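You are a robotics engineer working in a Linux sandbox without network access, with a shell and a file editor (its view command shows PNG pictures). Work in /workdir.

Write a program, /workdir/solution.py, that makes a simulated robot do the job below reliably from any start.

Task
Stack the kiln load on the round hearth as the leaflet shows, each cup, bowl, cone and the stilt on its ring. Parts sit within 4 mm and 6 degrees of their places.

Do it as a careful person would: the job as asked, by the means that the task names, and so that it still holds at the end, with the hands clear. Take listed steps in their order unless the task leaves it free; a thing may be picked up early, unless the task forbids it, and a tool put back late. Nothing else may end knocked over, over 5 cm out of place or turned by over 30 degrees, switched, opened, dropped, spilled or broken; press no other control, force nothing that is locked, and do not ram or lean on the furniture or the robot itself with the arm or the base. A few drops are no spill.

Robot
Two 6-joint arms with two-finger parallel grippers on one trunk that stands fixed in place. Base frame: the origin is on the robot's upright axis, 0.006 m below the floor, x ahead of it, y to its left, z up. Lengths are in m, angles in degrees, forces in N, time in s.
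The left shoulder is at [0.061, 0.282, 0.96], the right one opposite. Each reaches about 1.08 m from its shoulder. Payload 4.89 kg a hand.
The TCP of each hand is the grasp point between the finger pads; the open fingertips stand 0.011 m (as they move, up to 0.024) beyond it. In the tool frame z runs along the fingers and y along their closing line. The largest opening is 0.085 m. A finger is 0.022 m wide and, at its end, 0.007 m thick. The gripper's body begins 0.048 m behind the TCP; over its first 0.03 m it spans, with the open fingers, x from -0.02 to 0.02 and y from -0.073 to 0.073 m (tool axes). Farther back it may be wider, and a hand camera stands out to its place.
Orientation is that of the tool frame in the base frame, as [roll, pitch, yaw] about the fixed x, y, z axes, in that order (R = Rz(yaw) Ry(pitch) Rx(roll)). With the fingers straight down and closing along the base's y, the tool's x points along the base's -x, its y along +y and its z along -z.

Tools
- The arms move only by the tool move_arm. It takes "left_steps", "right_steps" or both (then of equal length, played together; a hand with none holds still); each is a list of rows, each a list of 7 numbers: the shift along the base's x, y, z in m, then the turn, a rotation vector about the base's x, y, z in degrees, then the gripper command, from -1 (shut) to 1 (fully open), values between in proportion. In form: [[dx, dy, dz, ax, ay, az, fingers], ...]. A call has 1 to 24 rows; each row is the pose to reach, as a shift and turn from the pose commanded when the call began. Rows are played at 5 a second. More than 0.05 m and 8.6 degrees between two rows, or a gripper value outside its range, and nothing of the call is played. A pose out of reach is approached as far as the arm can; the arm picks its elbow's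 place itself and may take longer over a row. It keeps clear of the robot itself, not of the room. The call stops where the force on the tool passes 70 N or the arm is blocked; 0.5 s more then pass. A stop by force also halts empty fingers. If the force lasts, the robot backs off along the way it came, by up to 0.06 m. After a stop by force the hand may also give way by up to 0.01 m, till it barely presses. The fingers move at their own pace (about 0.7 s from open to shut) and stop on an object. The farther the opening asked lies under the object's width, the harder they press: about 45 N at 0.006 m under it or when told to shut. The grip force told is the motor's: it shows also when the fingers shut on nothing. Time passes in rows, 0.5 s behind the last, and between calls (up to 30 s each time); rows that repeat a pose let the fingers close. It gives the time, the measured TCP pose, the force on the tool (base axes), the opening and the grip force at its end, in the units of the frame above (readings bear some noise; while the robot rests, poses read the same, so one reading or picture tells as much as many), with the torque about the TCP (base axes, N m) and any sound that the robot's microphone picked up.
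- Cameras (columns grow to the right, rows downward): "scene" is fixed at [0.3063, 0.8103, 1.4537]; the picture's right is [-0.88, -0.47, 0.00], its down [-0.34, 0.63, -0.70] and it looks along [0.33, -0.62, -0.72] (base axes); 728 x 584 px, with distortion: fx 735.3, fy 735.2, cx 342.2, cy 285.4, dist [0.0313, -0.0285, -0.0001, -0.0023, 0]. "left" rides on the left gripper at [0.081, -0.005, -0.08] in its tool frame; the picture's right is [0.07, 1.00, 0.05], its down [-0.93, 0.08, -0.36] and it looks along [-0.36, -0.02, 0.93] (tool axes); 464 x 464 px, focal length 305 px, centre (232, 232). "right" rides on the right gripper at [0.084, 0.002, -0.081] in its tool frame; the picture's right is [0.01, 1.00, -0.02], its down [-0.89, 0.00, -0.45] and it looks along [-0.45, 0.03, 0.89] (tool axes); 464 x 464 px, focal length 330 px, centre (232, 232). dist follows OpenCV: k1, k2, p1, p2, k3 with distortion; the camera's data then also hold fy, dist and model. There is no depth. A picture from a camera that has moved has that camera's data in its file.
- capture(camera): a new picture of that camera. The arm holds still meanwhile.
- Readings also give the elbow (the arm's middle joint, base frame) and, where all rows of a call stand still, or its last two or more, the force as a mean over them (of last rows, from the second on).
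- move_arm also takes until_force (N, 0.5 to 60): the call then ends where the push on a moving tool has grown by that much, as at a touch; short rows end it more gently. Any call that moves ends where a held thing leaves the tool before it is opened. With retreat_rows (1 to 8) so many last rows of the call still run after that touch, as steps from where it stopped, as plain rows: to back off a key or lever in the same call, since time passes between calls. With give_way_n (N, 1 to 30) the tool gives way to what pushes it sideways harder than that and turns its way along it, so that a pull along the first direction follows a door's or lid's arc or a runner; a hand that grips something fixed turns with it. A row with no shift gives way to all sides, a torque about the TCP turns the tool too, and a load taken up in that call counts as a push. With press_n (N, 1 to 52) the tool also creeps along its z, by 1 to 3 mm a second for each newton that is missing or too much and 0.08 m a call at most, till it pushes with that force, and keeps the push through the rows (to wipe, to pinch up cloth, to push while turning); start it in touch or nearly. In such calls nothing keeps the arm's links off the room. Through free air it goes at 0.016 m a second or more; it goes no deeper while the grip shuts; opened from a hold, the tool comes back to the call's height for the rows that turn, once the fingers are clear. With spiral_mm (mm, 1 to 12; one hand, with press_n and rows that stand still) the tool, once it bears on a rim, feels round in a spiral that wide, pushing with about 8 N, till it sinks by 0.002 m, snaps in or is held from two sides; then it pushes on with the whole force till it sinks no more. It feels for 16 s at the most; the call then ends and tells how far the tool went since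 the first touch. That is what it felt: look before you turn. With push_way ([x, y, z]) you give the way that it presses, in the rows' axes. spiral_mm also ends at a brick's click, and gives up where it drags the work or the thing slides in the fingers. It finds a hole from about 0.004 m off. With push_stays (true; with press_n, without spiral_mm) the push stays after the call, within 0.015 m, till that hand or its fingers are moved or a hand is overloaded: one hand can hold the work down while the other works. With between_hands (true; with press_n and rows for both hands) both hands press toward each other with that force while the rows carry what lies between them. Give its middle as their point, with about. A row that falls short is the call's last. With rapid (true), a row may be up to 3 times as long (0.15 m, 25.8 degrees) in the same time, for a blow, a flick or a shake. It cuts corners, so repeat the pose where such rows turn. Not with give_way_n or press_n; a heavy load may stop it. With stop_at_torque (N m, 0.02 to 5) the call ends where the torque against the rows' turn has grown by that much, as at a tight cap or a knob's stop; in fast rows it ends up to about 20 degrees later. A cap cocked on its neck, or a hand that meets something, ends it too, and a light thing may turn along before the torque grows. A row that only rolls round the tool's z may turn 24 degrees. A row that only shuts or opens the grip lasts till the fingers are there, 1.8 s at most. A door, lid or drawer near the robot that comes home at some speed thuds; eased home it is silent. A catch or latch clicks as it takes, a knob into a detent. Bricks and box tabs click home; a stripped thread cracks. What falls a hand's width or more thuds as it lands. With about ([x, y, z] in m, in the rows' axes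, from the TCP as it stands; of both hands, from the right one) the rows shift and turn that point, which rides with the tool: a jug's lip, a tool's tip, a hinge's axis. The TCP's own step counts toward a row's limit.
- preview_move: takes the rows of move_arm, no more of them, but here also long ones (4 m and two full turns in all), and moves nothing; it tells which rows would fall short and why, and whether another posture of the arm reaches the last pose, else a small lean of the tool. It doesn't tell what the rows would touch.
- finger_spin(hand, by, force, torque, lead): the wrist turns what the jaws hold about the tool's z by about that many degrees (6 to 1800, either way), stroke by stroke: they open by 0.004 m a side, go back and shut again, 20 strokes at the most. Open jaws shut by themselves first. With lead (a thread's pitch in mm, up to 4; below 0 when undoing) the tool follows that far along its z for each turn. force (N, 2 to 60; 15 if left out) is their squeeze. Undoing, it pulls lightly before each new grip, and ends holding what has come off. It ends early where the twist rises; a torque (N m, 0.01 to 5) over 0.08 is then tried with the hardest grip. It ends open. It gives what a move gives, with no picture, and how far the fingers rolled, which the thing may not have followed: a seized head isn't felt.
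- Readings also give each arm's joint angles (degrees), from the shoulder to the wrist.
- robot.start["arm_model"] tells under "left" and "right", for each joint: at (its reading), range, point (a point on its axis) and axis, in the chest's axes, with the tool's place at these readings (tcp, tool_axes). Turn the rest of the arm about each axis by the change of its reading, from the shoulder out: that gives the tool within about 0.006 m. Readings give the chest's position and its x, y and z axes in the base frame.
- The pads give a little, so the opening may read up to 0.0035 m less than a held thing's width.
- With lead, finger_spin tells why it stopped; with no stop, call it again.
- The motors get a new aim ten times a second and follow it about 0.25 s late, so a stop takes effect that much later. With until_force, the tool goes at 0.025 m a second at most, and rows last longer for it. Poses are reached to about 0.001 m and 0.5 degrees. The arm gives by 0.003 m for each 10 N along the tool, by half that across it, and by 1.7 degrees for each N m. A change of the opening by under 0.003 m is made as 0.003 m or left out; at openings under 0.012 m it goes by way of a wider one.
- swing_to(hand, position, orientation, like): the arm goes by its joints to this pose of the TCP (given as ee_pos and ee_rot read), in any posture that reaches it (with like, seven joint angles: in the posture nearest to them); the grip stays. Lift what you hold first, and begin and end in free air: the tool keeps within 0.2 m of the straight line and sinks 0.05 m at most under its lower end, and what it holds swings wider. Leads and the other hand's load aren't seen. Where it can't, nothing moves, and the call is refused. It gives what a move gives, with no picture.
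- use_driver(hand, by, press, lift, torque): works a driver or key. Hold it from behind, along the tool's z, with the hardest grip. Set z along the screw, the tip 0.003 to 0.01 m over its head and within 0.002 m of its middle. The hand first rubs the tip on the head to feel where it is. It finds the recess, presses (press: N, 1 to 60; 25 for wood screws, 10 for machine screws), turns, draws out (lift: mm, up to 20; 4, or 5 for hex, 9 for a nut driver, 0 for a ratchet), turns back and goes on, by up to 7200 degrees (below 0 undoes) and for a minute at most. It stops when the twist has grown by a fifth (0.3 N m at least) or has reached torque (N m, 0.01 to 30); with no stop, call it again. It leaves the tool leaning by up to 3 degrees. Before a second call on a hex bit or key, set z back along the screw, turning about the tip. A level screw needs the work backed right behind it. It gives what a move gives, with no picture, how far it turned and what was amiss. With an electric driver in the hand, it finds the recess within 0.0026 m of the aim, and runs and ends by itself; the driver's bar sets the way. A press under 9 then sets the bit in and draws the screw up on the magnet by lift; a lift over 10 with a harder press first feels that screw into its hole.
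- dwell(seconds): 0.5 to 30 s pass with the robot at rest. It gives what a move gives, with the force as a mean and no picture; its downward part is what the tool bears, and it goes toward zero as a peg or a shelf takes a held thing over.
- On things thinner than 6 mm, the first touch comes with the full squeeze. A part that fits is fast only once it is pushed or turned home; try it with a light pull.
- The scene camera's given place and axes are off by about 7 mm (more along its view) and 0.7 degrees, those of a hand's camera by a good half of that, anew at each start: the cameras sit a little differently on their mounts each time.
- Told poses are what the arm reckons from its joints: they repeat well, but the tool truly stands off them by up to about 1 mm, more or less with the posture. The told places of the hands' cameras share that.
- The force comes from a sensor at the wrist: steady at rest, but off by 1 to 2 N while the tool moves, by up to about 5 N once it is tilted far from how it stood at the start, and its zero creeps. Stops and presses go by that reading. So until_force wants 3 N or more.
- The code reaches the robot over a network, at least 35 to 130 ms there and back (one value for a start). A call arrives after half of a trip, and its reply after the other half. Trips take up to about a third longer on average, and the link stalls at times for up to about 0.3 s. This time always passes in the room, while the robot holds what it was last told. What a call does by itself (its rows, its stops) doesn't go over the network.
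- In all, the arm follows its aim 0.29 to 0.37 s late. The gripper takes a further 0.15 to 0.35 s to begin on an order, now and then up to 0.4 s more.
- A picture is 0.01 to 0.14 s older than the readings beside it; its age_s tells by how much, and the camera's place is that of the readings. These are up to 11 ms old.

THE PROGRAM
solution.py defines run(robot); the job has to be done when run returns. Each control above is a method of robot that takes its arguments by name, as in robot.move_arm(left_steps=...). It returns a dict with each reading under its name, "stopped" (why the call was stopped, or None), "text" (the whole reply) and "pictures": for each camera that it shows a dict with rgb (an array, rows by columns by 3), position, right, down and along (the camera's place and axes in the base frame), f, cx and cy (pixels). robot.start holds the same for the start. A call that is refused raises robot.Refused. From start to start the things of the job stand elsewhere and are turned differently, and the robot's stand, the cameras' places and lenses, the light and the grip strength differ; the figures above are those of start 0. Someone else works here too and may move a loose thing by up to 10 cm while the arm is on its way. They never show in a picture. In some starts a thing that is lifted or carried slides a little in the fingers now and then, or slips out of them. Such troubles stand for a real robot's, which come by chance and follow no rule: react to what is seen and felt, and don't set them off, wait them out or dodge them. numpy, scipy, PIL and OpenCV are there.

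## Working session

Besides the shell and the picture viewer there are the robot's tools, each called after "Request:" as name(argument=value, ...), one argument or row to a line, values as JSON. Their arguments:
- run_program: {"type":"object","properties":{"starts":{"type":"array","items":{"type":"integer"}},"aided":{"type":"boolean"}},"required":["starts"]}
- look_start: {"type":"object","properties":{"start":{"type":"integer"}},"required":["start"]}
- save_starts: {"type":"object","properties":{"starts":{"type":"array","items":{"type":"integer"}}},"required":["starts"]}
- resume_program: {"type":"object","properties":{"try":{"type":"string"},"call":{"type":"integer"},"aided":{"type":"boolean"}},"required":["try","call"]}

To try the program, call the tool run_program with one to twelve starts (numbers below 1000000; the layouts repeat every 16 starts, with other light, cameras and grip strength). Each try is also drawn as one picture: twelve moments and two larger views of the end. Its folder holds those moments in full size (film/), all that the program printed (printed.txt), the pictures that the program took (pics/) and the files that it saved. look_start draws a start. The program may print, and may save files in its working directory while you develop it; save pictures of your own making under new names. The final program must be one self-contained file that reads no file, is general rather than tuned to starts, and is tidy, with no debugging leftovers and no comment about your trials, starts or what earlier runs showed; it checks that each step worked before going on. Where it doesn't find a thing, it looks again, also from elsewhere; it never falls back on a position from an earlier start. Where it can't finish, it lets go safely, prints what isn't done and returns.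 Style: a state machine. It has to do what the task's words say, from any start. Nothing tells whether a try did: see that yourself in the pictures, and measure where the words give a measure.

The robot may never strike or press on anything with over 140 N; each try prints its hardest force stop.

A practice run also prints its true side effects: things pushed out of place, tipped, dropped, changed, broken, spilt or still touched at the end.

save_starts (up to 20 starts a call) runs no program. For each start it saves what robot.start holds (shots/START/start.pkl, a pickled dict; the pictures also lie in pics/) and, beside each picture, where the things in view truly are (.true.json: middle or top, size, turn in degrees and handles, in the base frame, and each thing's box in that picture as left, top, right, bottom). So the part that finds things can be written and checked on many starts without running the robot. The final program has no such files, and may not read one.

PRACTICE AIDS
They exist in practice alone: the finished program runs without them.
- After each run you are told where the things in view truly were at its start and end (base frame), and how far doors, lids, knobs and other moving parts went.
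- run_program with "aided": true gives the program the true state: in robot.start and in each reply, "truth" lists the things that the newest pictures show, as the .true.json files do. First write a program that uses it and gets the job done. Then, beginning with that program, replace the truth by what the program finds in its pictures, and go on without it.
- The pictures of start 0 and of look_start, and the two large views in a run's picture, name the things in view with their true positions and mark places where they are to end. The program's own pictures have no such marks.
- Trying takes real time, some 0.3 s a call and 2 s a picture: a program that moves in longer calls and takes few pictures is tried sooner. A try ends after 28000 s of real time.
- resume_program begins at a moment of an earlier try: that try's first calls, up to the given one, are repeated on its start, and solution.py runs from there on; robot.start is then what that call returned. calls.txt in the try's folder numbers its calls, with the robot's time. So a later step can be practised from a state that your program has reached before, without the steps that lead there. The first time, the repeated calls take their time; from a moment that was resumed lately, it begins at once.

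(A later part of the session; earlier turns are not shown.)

Request:
run_program(
  starts=[2,8,3,5,7,11,9,10],
  aided=true,
)

```text
start 2: the program ran to its end; ended at 1187 s after 505 calls; force stops 0; side effects: none; picture: runs/011_start2/film.png
truly, at the start (base frame, m): witness cone middle [0.668, -0.237, 0.741], turned -164.0 degrees; raw-glazed cup middle [0.708, 0.242, 0.747], turned 161.0 degrees; tall kiln prop middle [0.758, -0.226, 0.761], turned -168.0 degrees; raw-glazed cup middle [0.797, 0.335, 0.747], turned 176.0 degrees; tall kiln prop middle [0.667, -0.135, 0.761], turned -163.0 degrees; raw-glazed cup middle [0.722, -0.033, 0.747], turned 7.0 degrees; tall kiln prop middle [0.743, -0.386, 0.761], turned 163.0 degrees; kiln shelf middle [0.91, 0.148, 0.759], turned -124.0 degrees; witness cone middle [0.768, 0.284, 0.741], turned 131.0 degrees; raw-glazed bowl middle [0.749, 0.091, 0.737], turned 26.0 degrees; short kiln prop middle [0.675, -0.062, 0.755], turned -26.0 degrees; raw-glazed bowl middle [0.739, -0.16, 0.737], turned -146.0 degrees; short kiln prop middle [0.73, -0.282, 0.755], turned 49.0 degrees; raw-glazed bowl middle [0.663, -0.353, 0.737], turned -73.0 degrees; short kiln prop middle [0.688, 0.086, 0.755], turned -94.0 degrees; kiln shelf middle [0.933, -0.27, 0.759], turned -81.0 degrees
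truly, at the end (base frame, m): tall kiln prop middle [0.867, -0.095, 0.787], turned -168.0 degrees; raw-glazed cup middle [0.922, -0.114, 0.772], turned 22.0 degrees; tall kiln prop middle [0.977, -0.095, 0.787], turned 177.0 degrees; kiln shelf middle [0.922, -0.063, 0.87], turned -120.0 degrees; short kiln prop middle [0.922, 0.001, 0.85], turned -26.0 degrees; short kiln prop middle [0.977, -0.095, 0.85], turned 65.0 degrees; raw-glazed bowl middle [0.923, -0.114, 0.832], turned -58.0 degrees; short kiln prop middle [0.867, -0.095, 0.85], turned -109.0 degrees; kiln shelf middle [0.922, -0.063, 0.813], turned 0.0 degrees; kiln stilt middle [0.918, -0.064, 0.882], turned 121.0 degrees; raw-glazed pot middle [0.921, -0.062, 0.907], turned -24.0 degrees; clamp bar middle [0.734, 0.723, 0.729], turned -95.0 degrees
GRASP: stopped in row 8 (left hand): the held thing left the tool
The kiln load is stacked.
calls 505 pics 132 real 1064 s

start 8: the program ran to its end; ended at 1304 s after 543 calls; force stops 0; side effects: none; picture: runs/011_start8/film.png
truly, at the start (base frame, m): witness cone middle [0.785, 0.142, 0.736], turned 105.0 degrees; raw-glazed cup middle [0.562, -0.383, 0.741], turned -111.0 degrees; tall kiln prop middle [0.764, -0.008, 0.758], turned -89.0 degrees; raw-glazed cup middle [0.615, -0.271, 0.741], turned -123.0 degrees; tall kiln prop middle [0.872, 0.295, 0.758], turned -17.0 degrees; raw-glazed cup middle [0.622, -0.107, 0.741], turned -88.0 degrees; tall kiln prop middle [0.624, -0.47, 0.758], turned -159.0 degrees; kiln shelf middle [0.909, 0.105, 0.752], turned -136.0 degrees; witness cone middle [0.695, -0.19, 0.736], turned 146.0 degrees; raw-glazed bowl middle [0.733, 0.252, 0.731], turned 16.0 degrees; short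 kiln prop middle [0.693, 0.141, 0.751], turned -100.0 degrees; raw-glazed bowl middle [0.566, -0.454, 0.731], turned 167.0 degrees; short kiln prop middle [0.656, -0.335, 0.751], turned -84.0 degrees; raw-glazed bowl middle [0.668, 0.067, 0.731], turned -97.0 degrees; short kiln prop middle [0.757, 0.315, 0.751], turned -92.0 degrees; kiln shelf middle [0.821, -0.413, 0.752], turned -91.0 degrees
truly, at the end (base frame, m): witness cone middle [0.846, -0.163, 0.844], turned -119.0 degrees; raw-glazed cup middle [0.801, -0.137, 0.771], turned -93.0 degrees; tall kiln prop middle [0.906, -0.194, 0.787], turned -102.0 degrees; raw-glazed cup middle [0.848, -0.214, 0.771], turned -123.0 degrees; tall kiln prop middle [0.789, -0.198, 0.787], turned -60.0 degrees; kiln shelf middle [0.846, -0.162, 0.882], turned -118.0 degrees; witness cone middle [0.846, -0.162, 0.765], turned -117.0 degrees; raw-glazed bowl middle [0.8, -0.137, 0.839], turned -12.0 degrees; short kiln prop middle [0.906, -0.194, 0.859], turned -129.0 degrees; short kiln prop middle [0.845, -0.095, 0.859], turned -67.0 degrees; raw-glazed bowl middle [0.848, -0.216, 0.839], turned -122.0 degrees; short kiln prop middle [0.79, -0.198, 0.859], turned -135.0 degrees; kiln shelf middle [0.847, -0.163, 0.817], turned -118.0 degrees; kiln stilt middle [0.744, 0.196, 0.722], turned 91.0 degrees; raw-glazed pot middle [0.657, -0.035, 0.735], turned -91.0 degrees
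GRASP: stopped in row 5 (right hand): the held thing left the tool
GRASP: stopped in row 8 (right hand): the held thing left the tool
SET_DOWN: nothing bears the stilt
SET_DOWN: the left arm fell short
RECOVER: the left arm fell short
RECOVER: the left arm fell short
RECOVER: the left arm fell short
RECOVER: the left arm fell short
RECOVER: the left arm fell short
RECOVER: the left arm fell short
RECOVER: the left arm fell short
RECOVER: the left arm fell short
RECOVER: the left arm fell short
RECOVER: the left arm fell short
RECOVER: the left arm fell short
RECOVER: the left arm fell short
RECOVER: the left arm fell short
RECOVER: the left arm fell short
RECOVER: the left arm fell short
RECOVER: the left arm fell short
RECOVER: the left arm fell short
RECOVER: the left arm fell short
RECOVER: the left arm fell short
RECOVER: the left arm fell short
RECOVER: the left arm fell short
RECOVER: the left arm fell short
RECOVER: the left arm fell short
RECOVER: the left arm fell short
RECOVER: the left arm fell short
RECOVER: the left arm fell short
RECOVER: the left arm fell short
Not done: 1 x stilt over the upper shelf, 1 x pot over the upper shelf
calls 543 pics 120 real 1170 s

start 3: the program ran to its end; ended at 1113 s after 445 calls; force stops 0; side effects: none; picture: runs/011_start3/film.png
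truly, at the start (base frame, m): witness cone middle [0.787, -0.041, 0.72], turned -131.0 degrees; raw-glazed cup middle [0.65, -0.449, 0.726], turned 68.0 degrees; tall kiln prop middle [0.735, -0.474, 0.742], turned -123.0 degrees; raw-glazed cup middle [0.977, 0.131, 0.726], turned 174.0 degrees; tall kiln prop middle [0.663, -0.355, 0.742], turned 79.0 degrees; raw-glazed cup middle [0.746, 0.116, 0.726], turned 106.0 degrees; tall kiln prop middle [0.739, -0.383, 0.742], turned -119.0 degrees; kiln shelf middle [0.945, -0.021, 0.736], turned -110.0 degrees; witness cone middle [0.821, 0.046, 0.72], turned -103.0 degrees; raw-glazed bowl middle [0.711, -0.082, 0.715], turned 135.0 degrees; short kiln prop middle [0.751, -0.146, 0.735], turned 50.0 degrees; raw-glazed bowl middle [0.747, 0.035, 0.715], turned -9.0 degrees; short kiln prop middle [0.799, -0.556, 0.735], turned -31.0 degrees; raw-glazed bowl middle [0.677, -0.517, 0.715], turned -134.0 degrees; short kiln prop middle [0.807, 0.148, 0.735], turned 161.0 degrees; kiln shelf middle [0.897, -0.454, 0.736], turned -76.0 degrees
truly, at the end (base frame, m): tall kiln prop middle [0.86, -0.164, 0.771], turned -94.0 degrees; raw-glazed cup middle [0.826, -0.213, 0.755], turned 143.0 degrees; raw-glazed cup middle [0.911, -0.193, 0.755], turned 90.0 degrees; kiln shelf middle [0.875, -0.227, 0.801], turned -107.0 degrees; raw-glazed bowl middle [0.826, -0.213, 0.823], turned 119.0 degrees; short kiln prop middle [0.829, -0.272, 0.843], turned 108.0 degrees; short kiln prop middle [0.937, -0.246, 0.843], turned -3.0 degrees; raw-glazed bowl middle [0.913, -0.192, 0.823], turned -105.0 degrees; short kiln prop middle [0.86, -0.164, 0.843], turned 130.0 degrees; kiln shelf middle [0.876, -0.227, 0.866], turned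 -107.0 degrees; kiln stilt middle [0.873, -0.23, 0.878], turned 134.0 degrees; raw-glazed pot middle [0.875, -0.228, 0.907], turned -109.0 degrees
The kiln load is stacked.
calls 445 pics 112 real 972 s

start 5: the program ran to its end; ended at 1068 s after 446 calls; force stops 0; side effects: none; picture: runs/011_start5/film.png
truly, at the start (base frame, m): witness cone middle [0.672, 0.245, 0.712], turned 49.0 degrees; raw-glazed cup middle [0.675, 0.331, 0.718], turned -53.0 degrees; tall kiln prop middle [0.632, 0.368, 0.733], turned -135.0 degrees; raw-glazed cup middle [0.739, 0.247, 0.718], turned 22.0 degrees; tall kiln prop middle [0.773, 0.157, 0.733], turned 2.0 degrees; raw-glazed cup middle [0.764, -0.077, 0.718], turned -122.0 degrees; tall kiln prop middle [0.735, 0.373, 0.733], turned 106.0 degrees; kiln shelf middle [0.87, 0.397, 0.73], turned -99.0 degrees; witness cone middle [0.822, -0.115, 0.712], turned -160.0 degrees; raw-glazed bowl middle [0.779, 0.001, 0.707], turned 18.0 degrees; short kiln prop middle [0.874, -0.194, 0.726], turned 81.0 degrees; raw-glazed bowl middle [0.711, 0.47, 0.707], turned 127.0 degrees; short kiln prop middle [0.829, -0.226, 0.726], turned -163.0 degrees; raw-glazed bowl middle [0.766, -0.199, 0.707], turned 107.0 degrees; short kiln prop middle [0.837, -0.036, 0.726], turned 105.0 degrees; kiln shelf middle [1.012, -0.052, 0.73], turned -52.0 degrees
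truly, at the end (base frame, m): raw-glazed cup middle [0.875, 0.196, 0.746], turned -69.0 degrees; raw-glazed cup middle [0.942, 0.126, 0.746], turned -124.0 degrees; tall kiln prop middle [0.878, 0.13, 0.761], turned 90.0 degrees; kiln shelf middle [0.93, 0.18, 0.789], turned -106.0 degrees; raw-glazed bowl middle [0.944, 0.126, 0.81], turned 32.0 degrees; short kiln prop middle [0.878, 0.13, 0.829], turned 98.0 degrees; short kiln prop middle [0.913, 0.248, 0.829], turned -89.0 degrees; short kiln prop middle [0.998, 0.16, 0.829], turned 89.0 degrees; kiln shelf middle [0.93, 0.18, 0.851], turned 14.0 degrees; kiln stilt middle [0.93, 0.183, 0.863], turned 13.0 degrees; raw-glazed pot middle [0.93, 0.179, 0.89], turned 21.0 degrees; mould foot middle [0.576, 0.71, 0.704], turned -40.0 degrees; mould collar middle [0.663, 0.583, 0.7], turned -108.0 degrees
GRASP: stopped in row 11 (left hand): the held thing left the tool
The kiln load is stacked.
calls 446 pics 112 real 981 s

start 7: the program ran to its end; ended at 970 s after 409 calls; force stops 0; side effects: none; picture: runs/011_start7/film.png
truly, at the start (base frame, m): witness cone middle [0.721, -0.024, 0.741], turned 108.0 degrees; raw-glazed cup middle [0.603, 0.215, 0.746], turned -98.0 degrees; tall kiln prop middle [0.61, 0.464, 0.761], turned 85.0 degrees; raw-glazed cup middle [0.551, 0.438, 0.746], turned 77.0 degrees; tall kiln prop middle [0.709, 0.103, 0.761], turned -85.0 degrees; raw-glazed cup middle [0.704, 0.182, 0.746], turned -149.0 degrees; tall kiln prop middle [0.649, 0.439, 0.761], turned 81.0 degrees; kiln shelf middle [0.835, 0.369, 0.759], turned -90.0 degrees; witness cone middle [0.654, -0.119, 0.741], turned -109.0 degrees; raw-glazed bowl middle [0.744, -0.251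, 0.736], turned 124.0 degrees; short kiln prop middle [0.816, -0.281, 0.754], turned 178.0 degrees; raw-glazed bowl middle [0.704, -0.12, 0.736], turned -160.0 degrees; short kiln prop middle [0.681, -0.215, 0.754], turned -59.0 degrees; raw-glazed bowl middle [0.605, 0.349, 0.736], turned 135.0 degrees; short kiln prop middle [0.766, -0.306, 0.754], turned 30.0 degrees; kiln shelf middle [0.908, -0.127, 0.759], turned -69.0 degrees
truly, at the end (base frame, m): tall kiln prop middle [0.837, 0.101, 0.787], turned 45.0 degrees; kiln shelf middle [0.902, 0.107, 0.873], turned -145.0 degrees; short kiln prop middle [0.838, 0.102, 0.852], turned -161.0 degrees; short kiln prop middle [0.929, 0.165, 0.852], turned -23.0 degrees; short kiln prop middle [0.938, 0.054, 0.852], turned 50.0 degrees; kiln shelf middle [0.901, 0.107, 0.814], turned -25.0 degrees; raw-glazed pot middle [0.902, 0.107, 0.91], turned -71.0 degrees; mould foot middle [0.547, 0.654, 0.736], turned -93.0 degrees; mould collar middle [0.639, 0.531, 0.73], turned -94.0 degrees; mould half middle [0.7, 0.706, 0.749], turned -29.0 degrees
The kiln load is stacked.
calls 409 pics 104 real 895 s

start 11: the program ran to its end; ended at 1268 s after 455 calls; force stops 0; side effects: none; picture: runs/011_start11/film.png
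truly, at the start (base frame, m): witness cone middle [0.726, 0.183, 0.77], turned 63.0 degrees; raw-glazed cup middle [0.716, -0.142, 0.776], turned -140.0 degrees; tall kiln prop middle [0.703, -0.259, 0.793], turned 138.0 degrees; raw-glazed cup middle [0.728, -0.205, 0.776], turned -108.0 degrees; tall kiln prop middle [0.681, -0.006, 0.793], turned -86.0 degrees; raw-glazed cup middle [0.662, -0.303, 0.776], turned 173.0 degrees; tall kiln prop middle [0.827, 0.287, 0.793], turned -122.0 degrees; kiln shelf middle [0.97, 0.164, 0.79], turned -122.0 degrees; witness cone middle [0.73, -0.002, 0.77], turned -62.0 degrees; raw-glazed bowl middle [0.637, -0.213, 0.765], turned 0.0 degrees; short kiln prop middle [0.799, 0.051, 0.786], turned -54.0 degrees; raw-glazed bowl middle [0.643, -0.058, 0.765], turned -159.0 degrees; short kiln prop middle [0.786, 0.151, 0.786], turned -62.0 degrees; raw-glazed bowl middle [0.707, -0.458, 0.765], turned 175.0 degrees; short kiln prop middle [0.609, -0.387, 0.786], turned 90.0 degrees; kiln shelf middle [0.907, -0.36, 0.79], turned -57.0 degrees
truly, at the end (base frame, m): raw-glazed cup middle [0.983, -0.153, 0.807], turned -92.0 degrees; raw-glazed cup middle [0.88, -0.127, 0.807], turned -107.0 degrees; tall kiln prop middle [0.921, -0.187, 0.824], turned -99.0 degrees; tall kiln prop middle [0.882, -0.057, 0.824], turned -150.0 degrees; kiln shelf middle [0.94, -0.111, 0.855], turned 166.0 degrees; raw-glazed bowl middle [0.984, -0.154, 0.877], turned 2.0 degrees; short kiln prop middle [0.883, -0.057, 0.898], turned -68.0 degrees; raw-glazed bowl middle [0.88, -0.129, 0.877], turned -172.0 degrees; short kiln prop middle [0.921, -0.188, 0.898], turned -91.0 degrees; short kiln prop middle [1.014, -0.089, 0.898], turned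 121.0 degrees; kiln shelf middle [0.939, -0.112, 0.922], turned -73.0 degrees; kiln stilt middle [0.889, -0.267, 0.756], turned 57.0 degrees; raw-glazed pot middle [0.912, 0.324, 0.77], turned 112.0 degrees
Not done: 1 x stilt over the upper shelf, 1 x pot over the upper shelf
calls 455 pics 124 real 1197 s

start 9: the program ran to its end; ended at 452 s after 196 calls; force stops 0; side effects: none; picture: runs/011_start9/film.png
truly, at the start (base frame, m): witness cone middle [0.636, 0.307, 0.667], turned 82.0 degrees; raw-glazed cup middle [0.71, 0.131, 0.672], turned 112.0 degrees; tall kiln prop middle [0.727, -0.091, 0.686], turned -61.0 degrees; raw-glazed cup middle [0.751, 0.059, 0.672], turned -150.0 degrees; tall kiln prop middle [0.623, 0.223, 0.686], turned 137.0 degrees; raw-glazed cup middle [0.646, 0.384, 0.672], turned 113.0 degrees; tall kiln prop middle [0.785, -0.103, 0.686], turned 57.0 degrees; kiln shelf middle [0.877, 0.358, 0.684], turned -106.0 degrees; witness cone middle [0.758, -0.035, 0.667], turned 176.0 degrees; raw-glazed bowl middle [0.705, 0.328, 0.662], turned -148.0 degrees; short kiln prop middle [0.859, -0.232, 0.68], turned -88.0 degrees; raw-glazed bowl middle [0.745, -0.171, 0.662], turned 101.0 degrees; short kiln prop middle [0.627, 0.437, 0.68], turned 89.0 degrees; raw-glazed bowl middle [0.776, -0.243, 0.662], turned -29.0 degrees; short kiln prop middle [0.813, -0.134, 0.68], turned -50.0 degrees; kiln shelf middle [0.966, -0.139, 0.684], turned -51.0 degrees
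truly, at the end (base frame, m): witness cone middle [0.636, 0.307, 0.667], turned 82.0 degrees; raw-glazed cup middle [0.948, 0.104, 0.698], turned 106.0 degrees; tall kiln prop middle [0.982, 0.156, 0.712], turned -37.0 degrees; raw-glazed cup middle [0.936, 0.196, 0.698], turned -141.0 degrees; tall kiln prop middle [0.873, 0.199, 0.712], turned 146.0 degrees; raw-glazed cup middle [0.863, 0.138, 0.698], turned 61.0 degrees; tall kiln prop middle [0.891, 0.084, 0.712], turned 35.0 degrees; kiln shelf middle [0.877, 0.358, 0.684], turned -106.0 degrees; witness cone middle [0.916, 0.146, 0.693], turned -79.0 degrees; raw-glazed bowl middle [0.705, 0.328, 0.662], turned -148.0 degrees; short kiln prop middle [0.859, -0.232, 0.68], turned -88.0 degrees; raw-glazed bowl middle [0.745, -0.171, 0.662], turned 101.0 degrees; short kiln prop middle [0.627, 0.437, 0.68], turned 89.0 degrees; raw-glazed bowl middle [0.776, -0.243, 0.662], turned -29.0 degrees; short kiln prop middle [0.813, -0.134, 0.68], turned -50.0 degrees; kiln shelf middle [0.966, -0.139, 0.684], turned -51.0 degrees
Not done: 1 x shelf over the hearth, 1 x cone over the lower shelf, 3 x bowl over the lower shelf, 3 x short prop over the lower shelf, 1 x shelf over the lower shelf, 1 x stilt over the upper shelf, 1 x pot over the upper shelf
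calls 196 pics 62 real 453 s

start 10: the program ran to its end; ended at 17254 s after 5108 calls; force stops 0; side effects: none; picture: runs/011_start10/film.png
truly, at the start (base frame, m): witness cone middle [0.755, -0.146, 0.664], turned 43.0 degrees; raw-glazed cup middle [0.754, -0.044, 0.67], turned -133.0 degrees; tall kiln prop middle [0.829, -0.207, 0.685], turned 103.0 degrees; raw-glazed cup middle [0.768, 0.198, 0.67], turned 140.0 degrees; tall kiln prop middle [0.914, 0.409, 0.685], turned 146.0 degrees; raw-glazed cup middle [0.735, -0.322, 0.67], turned 146.0 degrees; tall kiln prop middle [0.925, -0.416, 0.685], turned -58.0 degrees; kiln shelf middle [0.972, 0.189, 0.682], turned -98.0 degrees; witness cone middle [0.768, 0.019, 0.664], turned -63.0 degrees; raw-glazed bowl middle [0.71, 0.227, 0.66], turned 173.0 degrees; short kiln prop middle [0.739, 0.307, 0.678], turned -31.0 degrees; raw-glazed bowl middle [0.803, -0.289, 0.66], turned 180.0 degrees; short kiln prop middle [0.782, 0.288, 0.678], turned -87.0 degrees; raw-glazed bowl middle [0.845, -0.388, 0.66], turned -171.0 degrees; short kiln prop middle [0.8, -0.358, 0.678], turned -99.0 degrees; kiln shelf middle [0.964, -0.279, 0.682], turned -52.0 degrees
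truly, at the end (base frame, m): tall kiln prop middle [0.929, -0.087, 0.712], turned 115.0 degrees; raw-glazed cup middle [0.874, -0.073, 0.697], turned 162.0 degrees; tall kiln prop middle [0.84, -0.029, 0.712], turned -32.0 degrees; kiln shelf middle [0.901, -0.033, 0.739], turned -154.0 degrees; short kiln prop middle [0.935, 0.018, 0.778], turned -80.0 degrees; short kiln prop middle [0.84, -0.029, 0.778], turned -105.0 degrees; raw-glazed bowl middle [0.876, -0.073, 0.759], turned 158.0 degrees; short kiln prop middle [0.928, -0.087, 0.778], turned -87.0 degrees; kiln shelf middle [0.901, -0.033, 0.799], turned -34.0 degrees; kiln stilt middle [0.903, -0.03, 0.811], turned -34.0 degrees; raw-glazed pot middle [0.901, -0.033, 0.837], turned -99.0 degrees
The kiln load is stacked.
calls 5108 pics 1874 real 13128 s
```

```bash
cd /workdir && cat dev/p6_job.py
```

```text
# --------------------------------------------------------------------------
# The job
# --------------------------------------------------------------------------

class State(Enum):
    FIND_DISCS = auto()
    SURVEY = auto()
    CHOOSE = auto()
    SEARCH = auto()
    APPROACH = auto()
    GRASP = auto()
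    SET_DOWN = auto()
    CHECK = auto()
    INSPECT_LEVEL = auto()
    APPROACH_SHELF = auto()
    GRASP_SHELF = auto()
    LAY_SHELF = auto()
    CHECK_SHELF = auto()
    RETURN_SHELF = auto()
    RECOVER = auto()
    FINISH = auto()
    DONE = auto()


def misplacement(part, place):
    """Shift seen from above, and turn, of a part against its place."""
    period = part.kind.period
    twist = abs(wrap(yaw_of(part.pose) - yaw_of(place), period)) if period else 0.0
    return apart(part.pose.p, place.p), max(twist, tilt_of(part.pose))


def tool_for(load, goal, near):
    """The tool pose, close to a planned one, that brings the load to its goal."""
    R = turn_onto(near.R @ load.pose.R[:, 2], goal.R[:, 2]) @ near.R
    if load.kind.period:
        twist = azimuth(goal.R.T @ R @ load.pose.R[:, 0])
        R = turn(-wrap(twist, load.kind.period) * goal.R[:, 2]) @ R
    return Pose(goal.p - R @ load.pose.p, R)


class Job:
    """The state machine. Each state's method does one step, checks it and names the next state."""

    MOST_SETBACKS, MOST_ATTEMPTS, MOST_DETOURS = 30, 6, 24

    def __init__(self, robot):
        self.robot = robot
        self.arms = {hand: Arm(robot, hand) for hand in HANDS}
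        self.cameras = {hand: Camera() for hand in HANDS}
        self.planner = Planner(self.arms)
        self.world = None
        self.views, self.row = [], None
        self.move = self.load = self.watch = self.watch_drift = None
        self.unfound = Counter()
        self.rounds = Counter()

    def run(self):
        state = State.FIND_DISCS
        while state is not State.DONE:
            try:
                state = getattr(self, state.name.lower())()
            except (Setback, self.robot.Refused, np.linalg.LinAlgError) as trouble:
                print(f"{state.name}: {trouble}")
                self.rounds["setbacks"] += 1
                excess = self.rounds["setbacks"] - self.MOST_SETBACKS
                state = State.RECOVER if excess < 1 else State.FINISH if excess < 3 else State.DONE
        self.report()

    def report(self):
        if self.world is None:
            print("Not done: the hearth and the shelves were not found, so nothing is stacked.")
        elif self.world.open_slots:
            counts = Counter(map(str, self.world.open_slots))
            print("Not done:", ", ".join(f"{count} x {name}" for name, count in counts.items()))
        else:
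            print("The kiln load is stacked.")

    # ---- Moving and looking

    @property
    def arm(self):
        return self.arms[self.move.hand]

    @staticmethod
    def go(arm, *path, **options):
        """Follow a path. An arm that ends off its goal without touching anything corrects once."""
        there = arm.move(*path, **options)
        if not there and not arm.stopped and norm(arm.force) < 12:
            there = arm.move(path[-1], **options)
        if not there:
            raise Setback(arm.stopped.split(";")[0] if arm.stopped else f"the {arm.hand} arm fell short")

    def rise(self, arm, load=None):
        above = self.planner.raised(arm, arm.pose, load, arm.flipped)
        if above.p[2] > arm.pose.p[2] + 0.002:
            self.go(arm, above, pace=0.4)

    def travel(self, arm, goal, load=None):
        self.go(arm, *self.planner.route(arm, goal, load), pace=0.6 if load else 1.0)

    def change_posture(self, arm, flipped):
        if arm.flipped != flipped:
            side = SIDE[arm.hand]
            place = np.array([0.66, 0.44 * side, max(1.05, self.world.bench + 0.36)])
            poses = {False: Pose(place, tool_axes(-45 * side, 30)),
                     True: Pose(place, tool_axes(15 * side, 65, 90 * side))}
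            self.travel(arm, poses[arm.flipped])
            arm.swing(poses[flipped], flipped)
            if arm.flipped != flipped:
                raise Setback(f"the {arm.hand} arm did not change its posture")

    def rest(self, arm):
        if norm(arm.pose.p - rest_pose(arm.hand).p) > 0.03:
            self.change_posture(arm, False)
            self.travel(arm, rest_pose(arm.hand))

    def use(self, hand, flipped=False):
        """Ready an arm for work; the other one goes out of its way."""
        self.rest(self.arms[OTHER[hand]])
        self.change_posture(self.arms[hand], flipped)
        return self.arms[hand]

    def look(self, arm):
        picture = self.robot.capture(camera=arm.hand)["pictures"][arm.hand]
        return View(picture, self.cameras[arm.hand], arm.pose, arm.width)

    def look_from(self, viewpoints):
        views = []
        for hand, tool in filter(None, viewpoints):
            arm = self.use(hand)
            self.rise(arm)
            arm.opening = FULL_OPENING
            self.travel(arm, tool)
            views.append(self.look(arm))
        return views

    # ---- Finding things

    def find_discs(self):
        """Look over the bench from high up for the hearth between its two shelves."""
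        reaches = (0.8, 0.68, 0.92)
        if self.rounds["overviews"] == len(reaches):
            return State.FINISH
        x = reaches[self.rounds["overviews"]]
        self.rounds["overviews"] += 1
        for hand in HANDS:
            views = self.look_from(self.planner.viewpoint(np.array([x, y * SIDE[hand], 0.73]), 0.52, [hand])
                                   for y in (0.4, 0.2, 0.0))
            self.cameras[hand].learn_felt(views)
            self.views += views
        self.row = find_disc_row(self.views)
        return State.SURVEY if self.row else State.FIND_DISCS

    def survey(self):
        """See a shelf from all round with each camera to calibrate it, and look over all parts."""
        viewpoint, hearth = self.planner.viewpoint, self.row[1]
        leftward = heading(azimuth(self.row[2] - self.row[0]))
        front = np.cross(UP, leftward)
        for hand, shelf in (("right", self.row[0]), ("left", self.row[2])):
            spots = [hearth + SIDE[hand] * aside * leftward + ahead * front - 0.03 * UP
                     for aside, ahead in ((0.08, 0.19), (0.25, 0.2), (0.42, 0.19), (0.45, 0.0))]
            around = [((10,), (55, 45)), ((10,), (25, 35)), ((80, 60, 40), (25, 15)),
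                      ((170,), (0, -10, -20)), ((260, 280, 300), (20, 30))]
            self.views += self.look_from([
                viewpoint(hearth, 0.28, [hand]), *(viewpoint(spot, 0.34, [hand]) for spot in spots),
                *(viewpoint(shelf, 0.26, [hand], *way) or viewpoint(hearth, 0.26, [hand], *way) for way in around)])
        calibration = calibrate(self.row, self.views)
        if calibration is None:
            return State.FIND_DISCS
        self.world = self.planner.world = World(*calibration, self.views)
        self.views = []
        return State.CHOOSE

    def search(self):
        """Look for missing parts: first where they went astray, then over the whole bench."""
        world = self.world
        self.rounds["searches"] += 1
        step = 0.05 * heading(90 + 50 * self.rounds["searches"])
        places = [world.ground.middle + aside * world.rightward + behind * world.back
                  for aside, behind in product((-0.42, -0.2, 0.0, 0.2, 0.42), (-0.21, 0.02))]
        place = places[0]
        for _ in range(16):
            if world.leads:
                place = np.append(world.leads[0][:2], world.bench)
            elif places and world.missing() - self.unfound:
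                place = places.pop(int(apart(np.array(places), place).argmin()))
            else:
                break
            if apart(place, world.hearth.pose.p) < world.hearth.kind.radius:
                place[2] = world.discs[-1].pose.p[2]
            world.take_stock(self.look_from(self.planner.any_viewpoint(place + side * step) for side in (-1, 1)),
                             thorough=True)
            world.leads = [lead for lead in world.leads if apart(lead, place) > 0.08]
        world.leads, self.unfound = [], world.missing()
        return State.CHOOSE

    def choose(self):
        """Decide on the next move."""
        world = self.world
        for slot in world.ready_slots:
            for part in [part for part in world.loose if part.kind is slot.kind and world.on_stack(part)]:
                self.accept(slot, part)
        self.rounds["detours"] += 1
        if not world.open_slots or self.rounds["detours"] > self.MOST_DETOURS:
            return State.FINISH
        slot = world.open_slots[0]
        self.unfound &= world.missing()
        if slot.searches < 2 and all(part.kind is not slot.kind for part in world.loose):
            slot.searches += 1
            del self.unfound[slot.kind]
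        if world.missing() - self.unfound:
            return State.SEARCH
        world.leads, self.move = [], None
        if len(world.stacked) == 1 and self.rounds["detours"] < 10:
            self.move = self.planner.fetch_out()
        self.move = self.move or self.planner.next_move(slot)
        if self.move is None and slot.searches < 2:
            slot.searches += 1
            world.leads = [part.middle for part in world.loose if part.kind is slot.kind or world.on_stack(part)]
            return State.SEARCH
        if self.move is None or slot.attempts >= self.MOST_ATTEMPTS:
            return State.FINISH
        return State.INSPECT_LEVEL if isinstance(self.move.part.kind, Disc) else State.APPROACH

    def unchanged(self, views):
        """Take stock; whether all loose parts are still where the move was planned for."""
        before = {part: part.pose for part in self.world.loose}
        self.world.take_stock(views)
        return set(before) == set(self.world.loose) and all(
            apart(part.pose.p, pose.p) < 0.005 and norm(turn_between(pose.R, part.pose.R)) < 15
            for part, pose in before.items())

    # ---- Holding and setting down

    @property
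    def holding(self):
        return bool(self.load) and self.arm.width > self.load.kind.width - 0.0045 and self.arm.squeeze > 8

    def check_hold(self):
        if not self.holding:
            raise Setback(f"the {self.load.kind.name} is not in the fingers")

    def take_hold(self):
        arm, part = self.arm, self.move.part
        self.load = Part(part.kind, compose(inverse(arm.pose), part.pose))
        self.world.loose.remove(part)
        arm.set_opening(part.kind.width - 0.007 if part.kind.width > 0.015 else 0)
        self.check_hold()

    def let_go(self, play, pose):
        """Open the fingers a little; the load is a loose part again, expected at a pose."""
        part = self.move.part
        self.arm.set_opening(part.kind.width + 2 * play)
        part.pose, self.load = pose, None
        self.world.loose.append(part)

    def lower(self, seat, beyond=0.01):
        """Sink gently until the load bears. Returns how far above its seat the tool stopped."""
        arm = self.arm
        heights = np.arange(arm.pose.p[2] - seat.p[2], -beyond, -0.001)
        arm.play([shifted(seat, UP * height) for height in heights], until_force=4)
        self.check_hold()
        if not arm.stopped:
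            raise Setback(f"nothing bears the {self.load.kind.name}")
        return arm.pose.p[2] - seat.p[2]

    def thread(self, seat, depth):
        """Lower the load over pins that enter it by a depth; where it catches, feel around."""
        for offset in [np.zeros(3), *polygon(0.0015, 0, 4), *polygon(0.003, 0, 6, first=45)]:
            self.go(self.arm, shifted(seat, offset + UP * (depth + 0.004)), pace=0.1, until_force=8)
            if self.lower(shifted(seat, offset)) < 0.004:
                return
            self.go(self.arm, at_height(self.arm.pose, seat.p[2] + depth + 0.004), pace=0.1)
        raise Setback(f"the {self.load.kind.name} does not go over its pins")

    def accept(self, slot, part):
        """Count a part as stacked if it sits well enough; the more tries, the less strictly."""
        place = self.world.place_of(slot)
        shift, twist = misplacement(part, place)
        allowed = (0.0023, 3.5) if slot.attempts < 3 else (0.0035, 5.0)
        if shift < allowed[0] and twist < allowed[1] and abs(part.pose.p[2] - place.p[2]) < 0.004:
            self.world.loose.remove(part)
            part.pose = upright(part.pose.p, yaw_of(part.pose))
            slot.part, self.rounds["detours"] = part, 0

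    # ---- Small parts

    def approach(self):
        """Go over the part, see that it and its neighbours are where they were, and reach for it."""
        arm, move, part = self.use(self.move.hand), self.move, self.move.part
        grip = compose(inverse(part.pose), move.take.tool)
        lookout = move.hand, self.planner.raised(arm, move.take.tool)
        if not arm.faces(lookout[1], part.middle):
            lookout = self.planner.any_viewpoint(part.middle, [move.hand]) or lookout
        if not self.unchanged(self.look_from([lookout])):
            return State.CHOOSE
        arm.opening = open_width(part.kind)
        tool = compose(part.pose, grip)
        self.travel(arm, tool)
        clear = part.top + 0.008 - placed(finger_points(arm.opening), tool)[:, 2].min()
        self.go(arm, shifted(tool, UP * clear), pace=0.4, until_force=8)
        seen = self.world.look_for(part, [self.look(arm)], 0.004, share=0.4)
        if seen and seen.quality < FAIR_FIT:
            self.world.lose(part)
            return State.SEARCH
        part.pose = seen.pose if seen else part.pose
        tool = compose(part.pose, grip)
        self.go(arm, shifted(tool, UP * clear), tool, pace=0.1, until_force=6)
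        return State.GRASP

    def grasp(self):
        """Close the fingers and carry the part to above its goal."""
        self.take_hold()
        if self.world.on_stack(self.move.part):
            self.rise(self.arm, self.load)
        self.travel(self.arm, tool_for(self.load, self.move.goal, self.move.put.tool), self.load)
        self.check_hold()
        return State.SET_DOWN

    def see_load(self, view):
        """Note how the part hangs in the fingers, if it has clearly slid."""
        arm, kind = self.arm, self.load.kind
        held = compose(arm.pose, self.load.pose)
        x, y, z = arm.pose.R.T
        moves = freedoms([x, z], [y])
        poses = [compose(Pose(arm.pose.p, turn(angle * y) @ arm.pose.R), self.load.pose)
                 for angle in range(-20, 21, 5)]
        near = fit(kind, held, [view], moves, (5, 3.5, 2.5, 2))
        far = best_fit(kind, best_poses(kind, poses, lattice(0.014, 0.001, [x, z]), [view], 5), [view], moves)
        seen = far if far.quality > near.quality + 0.15 else near
        if seen.quality > GOOD_FIT and (apart(seen.pose.p, held.p) > 0.0025 or norm(seen.pose.p - held.p) > 0.0045
                                        or norm(turn_between(seen.pose.R, held.R)) > 4):
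            self.load.pose = compose(inverse(arm.pose), seen.pose)

    def set_down(self):
        """See how the part hangs in the fingers, lower it until it bears, and let go."""
        arm, move, load = self.arm, self.move, self.load
        view = self.look(arm)
        self.see_load(view)
        goal = move.goal
        if move.slot:
            move.slot.attempts += 1
            goal = shifted(goal, self.world.drift(view.without([placed(load.corners, arm.pose)])))
        seat = tool_for(load, goal, move.put.tool)
        depth = PEG_LENGTH * self.world.upwards if move.slot and "prop" in load.kind.name else 0.0
        self.go(arm, at_height(seat, arm.pose.p[2]), pace=0.3)
        self.go(arm, shifted(seat, UP * (depth + 0.014)), pace=0.3, until_force=7)
        if depth:
            self.thread(seat, depth)
        else:
            self.lower(seat)
        self.let_go(FINGER_PLAY - 0.001, goal)
        return State.CHECK

    def check(self):
        """Rise and measure where the part stands. One that was laid down may roll, and is sought."""
        arm, part, world = self.arm, self.move.part, self.world
        self.rise(arm)
        lookout = not arm.faces(arm.pose, part.middle) and self.planner.any_viewpoint(part.middle, [arm.hand])
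        view, = self.look_from([lookout or (arm.hand, arm.pose)])
        seen = world.look_for(part, [view], 0.012, share=0.4)
        if is_fallen(part.pose) or seen is None or seen.quality < part.kind.sure - 0.15:
            world.lose(part)
            return State.SEARCH
        part.pose = shifted(seen.pose, -world.drift(view)) if self.move.slot else seen.pose
        return State.CHOOSE

    # ---- Shelves

    def inspect_level(self):
        """Before a level is covered, see all of it from where the other hand will watch."""
        world, move = self.world, self.move
        holder = np.vstack([move.put.body + [0, 0, rise, 0] for rise in (0, 0.06)])
        watches = (self.planner.viewpoint(move.goal.p + 0.03 * UP, distance, [OTHER[move.hand]], (15, 45, 75),
                                          beside=holder) for distance in (0.27, 0.32, 0.37))
        self.watch = first_of(watches)
        if self.watch is None:
            self.planner.mishaps.append(move.put.tool)
            return State.CHOOSE
        view, = self.look_from([self.watch])
        self.watch_drift = world.drift(view)
        for part in world.uncovered:
            seen = world.look_for(part, [view])
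            if seen and (seen.quality < FAIR_FIT or apart(seen.pose.p - self.watch_drift, part.pose.p) > 0.003):
                world.lose(part)
        return State.APPROACH_SHELF if world.open_slots[0] is move.slot else State.SEARCH

    def approach_shelf(self):
        """See that the shelf and the parts along the hand's way in are where they were."""
        world, move, shelf = self.world, self.move, self.move.part
        views = self.look_from([self.planner.any_viewpoint(move.take.tool.p, [move.hand])
                                or self.planner.any_viewpoint(shelf.pose.p)])
        unchanged = self.unchanged(views)
        seen = world.look_for(shelf, views, 0.02, share=0.4)
        if seen is None or seen.quality < GOOD_FIT:
            world.lose(shelf)
            return State.SEARCH
        tool = compose(seen.pose, compose(inverse(shelf.pose), move.take.tool))
        shelf.pose, self.move = seen.pose, move._replace(take=move.take._replace(tool=tool))
        return State.GRASP_SHELF if unchanged and apart(tool.p, move.take.tool.p) < 0.005 else State.CHOOSE

    def grasp_shelf(self):
        """Pinch the rim, lift the shelf level and carry it to above the pins."""
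        move = self.move
        arm, tool = self.use(move.hand, flipped=True), move.take.tool
        arm.opening = SHELF_ENTRY_OPENING
        self.travel(arm, backed(tool))
        self.go(arm, backed(tool), tool, pace=0.1, until_force=8)
        self.take_hold()
        self.go(arm, *shelf_lift(tool), pace=0.25)
        self.check_hold()
        self.load.pose = compose(inverse(move.put.tool), move.goal)
        self.travel(arm, move.put.tool, self.load)
        self.check_hold()
        return State.LAY_SHELF

    def see_shelf(self, pose, radius):
        """The pose of the shelf at the holding hand, as the watching hand sees it."""
        kind, arm = self.move.part.kind, self.arm
        view = self.look(self.arms[self.watch[0]]).without(
            [placed(block, arm.pose) for block in finger_blocks(arm.width)])
        poses = [Pose(pose.p, turn(UP * yaw) @ pose.R) for yaw in range(-21, 22, 3)]
        poses = best_poses(kind, poses, lattice(radius, 0.0015), [view], count=2)
        seen = best_fit(kind, poses, [view], freedoms(np.eye(3), np.eye(3)))
        seen = fit(kind, seen.pose, [view], freedoms(np.eye(3), np.eye(3)))
        if seen.quality < GOOD_FIT:
            raise Setback("the shelf is not seen over the stack")
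        return shifted(seen.pose, -self.watch_drift)

    def lay_shelf(self):
        """With the other hand watching, bring the holes over the pins and lower the shelf."""
        world, arm, move = self.world, self.arm, self.move
        self.travel(self.arms[self.watch[0]], self.watch[1])
        move.slot.attempts += 1
        props = [slot for slot in world.slots if slot.level == move.slot.level and "prop" in slot.kind.name]
        goal = shifted(move.goal, np.mean([slot.part.pose.p - world.place_of(slot).p for slot in props], axis=0))
        depth = PIN_LENGTH * world.upwards
        for _ in range(4):
            self.load.pose = compose(inverse(arm.pose), self.see_shelf(compose(arm.pose, self.load.pose), 0.03))
            seat = tool_for(self.load, goal, move.put.tool)
            ready = shifted(seat, UP * (depth + 0.006))
            if norm(ready.p - arm.pose.p) < 0.002 and norm(turn_between(ready.R, arm.pose.R)) < 1:
                break
            self.go(arm, at_height(seat, max(arm.pose.p[2], ready.p[2])), ready, pace=0.2)
        self.thread(seat, depth)
        self.let_go(SHELF_PLAY, goal)
        return State.CHECK_SHELF

    def check_shelf(self):
        """Draw the hand back and see how the shelf lies on its props."""
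        arm, move = self.arm, self.move
        self.go(arm, shifted(arm.pose, -SHELF_RETREAT * heading(azimuth(arm.pose.R[:, 2]))), pace=0.1)
        move.part.pose = self.see_shelf(move.goal, 0.008)
        self.rest(self.arms[self.watch[0]])
        return State.CHOOSE

    def return_shelf(self):
        """Lay the held shelf back where it was taken from."""
        arm, move = self.arm, self.move
        self.rest(self.arms[OTHER[arm.hand]])
        way = shelf_lift(move.take.tool)[::-1]
        self.travel(arm, way[0], self.load)
        self.go(arm, *way[:2], pace=0.25)
        arm.move(way[2], move.take.tool, pace=0.1, until_force=12)
        self.let_go((SHELF_ENTRY_OPENING - move.part.kind.width) / 2, move.part.pose)
        self.go(arm, move.take.tool, backed(move.take.tool), pace=0.1)
        return State.CHOOSE

    # ---- Trouble and the end

    def recover(self):
        """After a setback, take back what is still held, or else free the hands and look around."""
        if self.world is None:
            return State.FIND_DISCS
        if self.move is None:
            return State.CHOOSE
        world, arm, move = self.world, self.arm, self.move
        self.planner.mishaps.append(arm.pose)
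        if self.holding and isinstance(move.part.kind, Disc):
            return State.RETURN_SHELF
        if self.holding:
            self.move = move._replace(goal=move.part.pose, slot=None, put=move.take)
            self.rise(arm, self.load)
            self.travel(arm, tool_for(self.load, move.part.pose, move.take.tool), self.load)
            return State.SET_DOWN
        if self.load:
            self.load = None
            arm.set_opening(max(arm.width, move.part.kind.width) + 2 * SHELF_PLAY)
            world.leads.append(arm.pose.p)
        elif move.part in world.loose:
            world.lose(move.part)
        world.leads.append(move.part.middle)
        if arm.flipped:
            self.go(arm, backed(arm.pose), pace=0.2)
        self.rise(arm)
        return State.SEARCH

    def finish(self):
        """Set down what is still held, and take the hands away."""
        if self.holding:
            arm = self.arm
            arm.move(at_height(arm.pose, self.world.bench), pace=0.1, until_force=8)
            self.let_go(FINGER_PLAY, compose(arm.pose, self.load.pose))
            arm.move(backed(arm.pose), pace=0.2)
        for arm in sorted(self.arms.values(), key=lambda arm: -arm.pose.p[2]):
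            self.rest(arm)
        return State.DONE


def run(robot):
    Job(robot).run()
```

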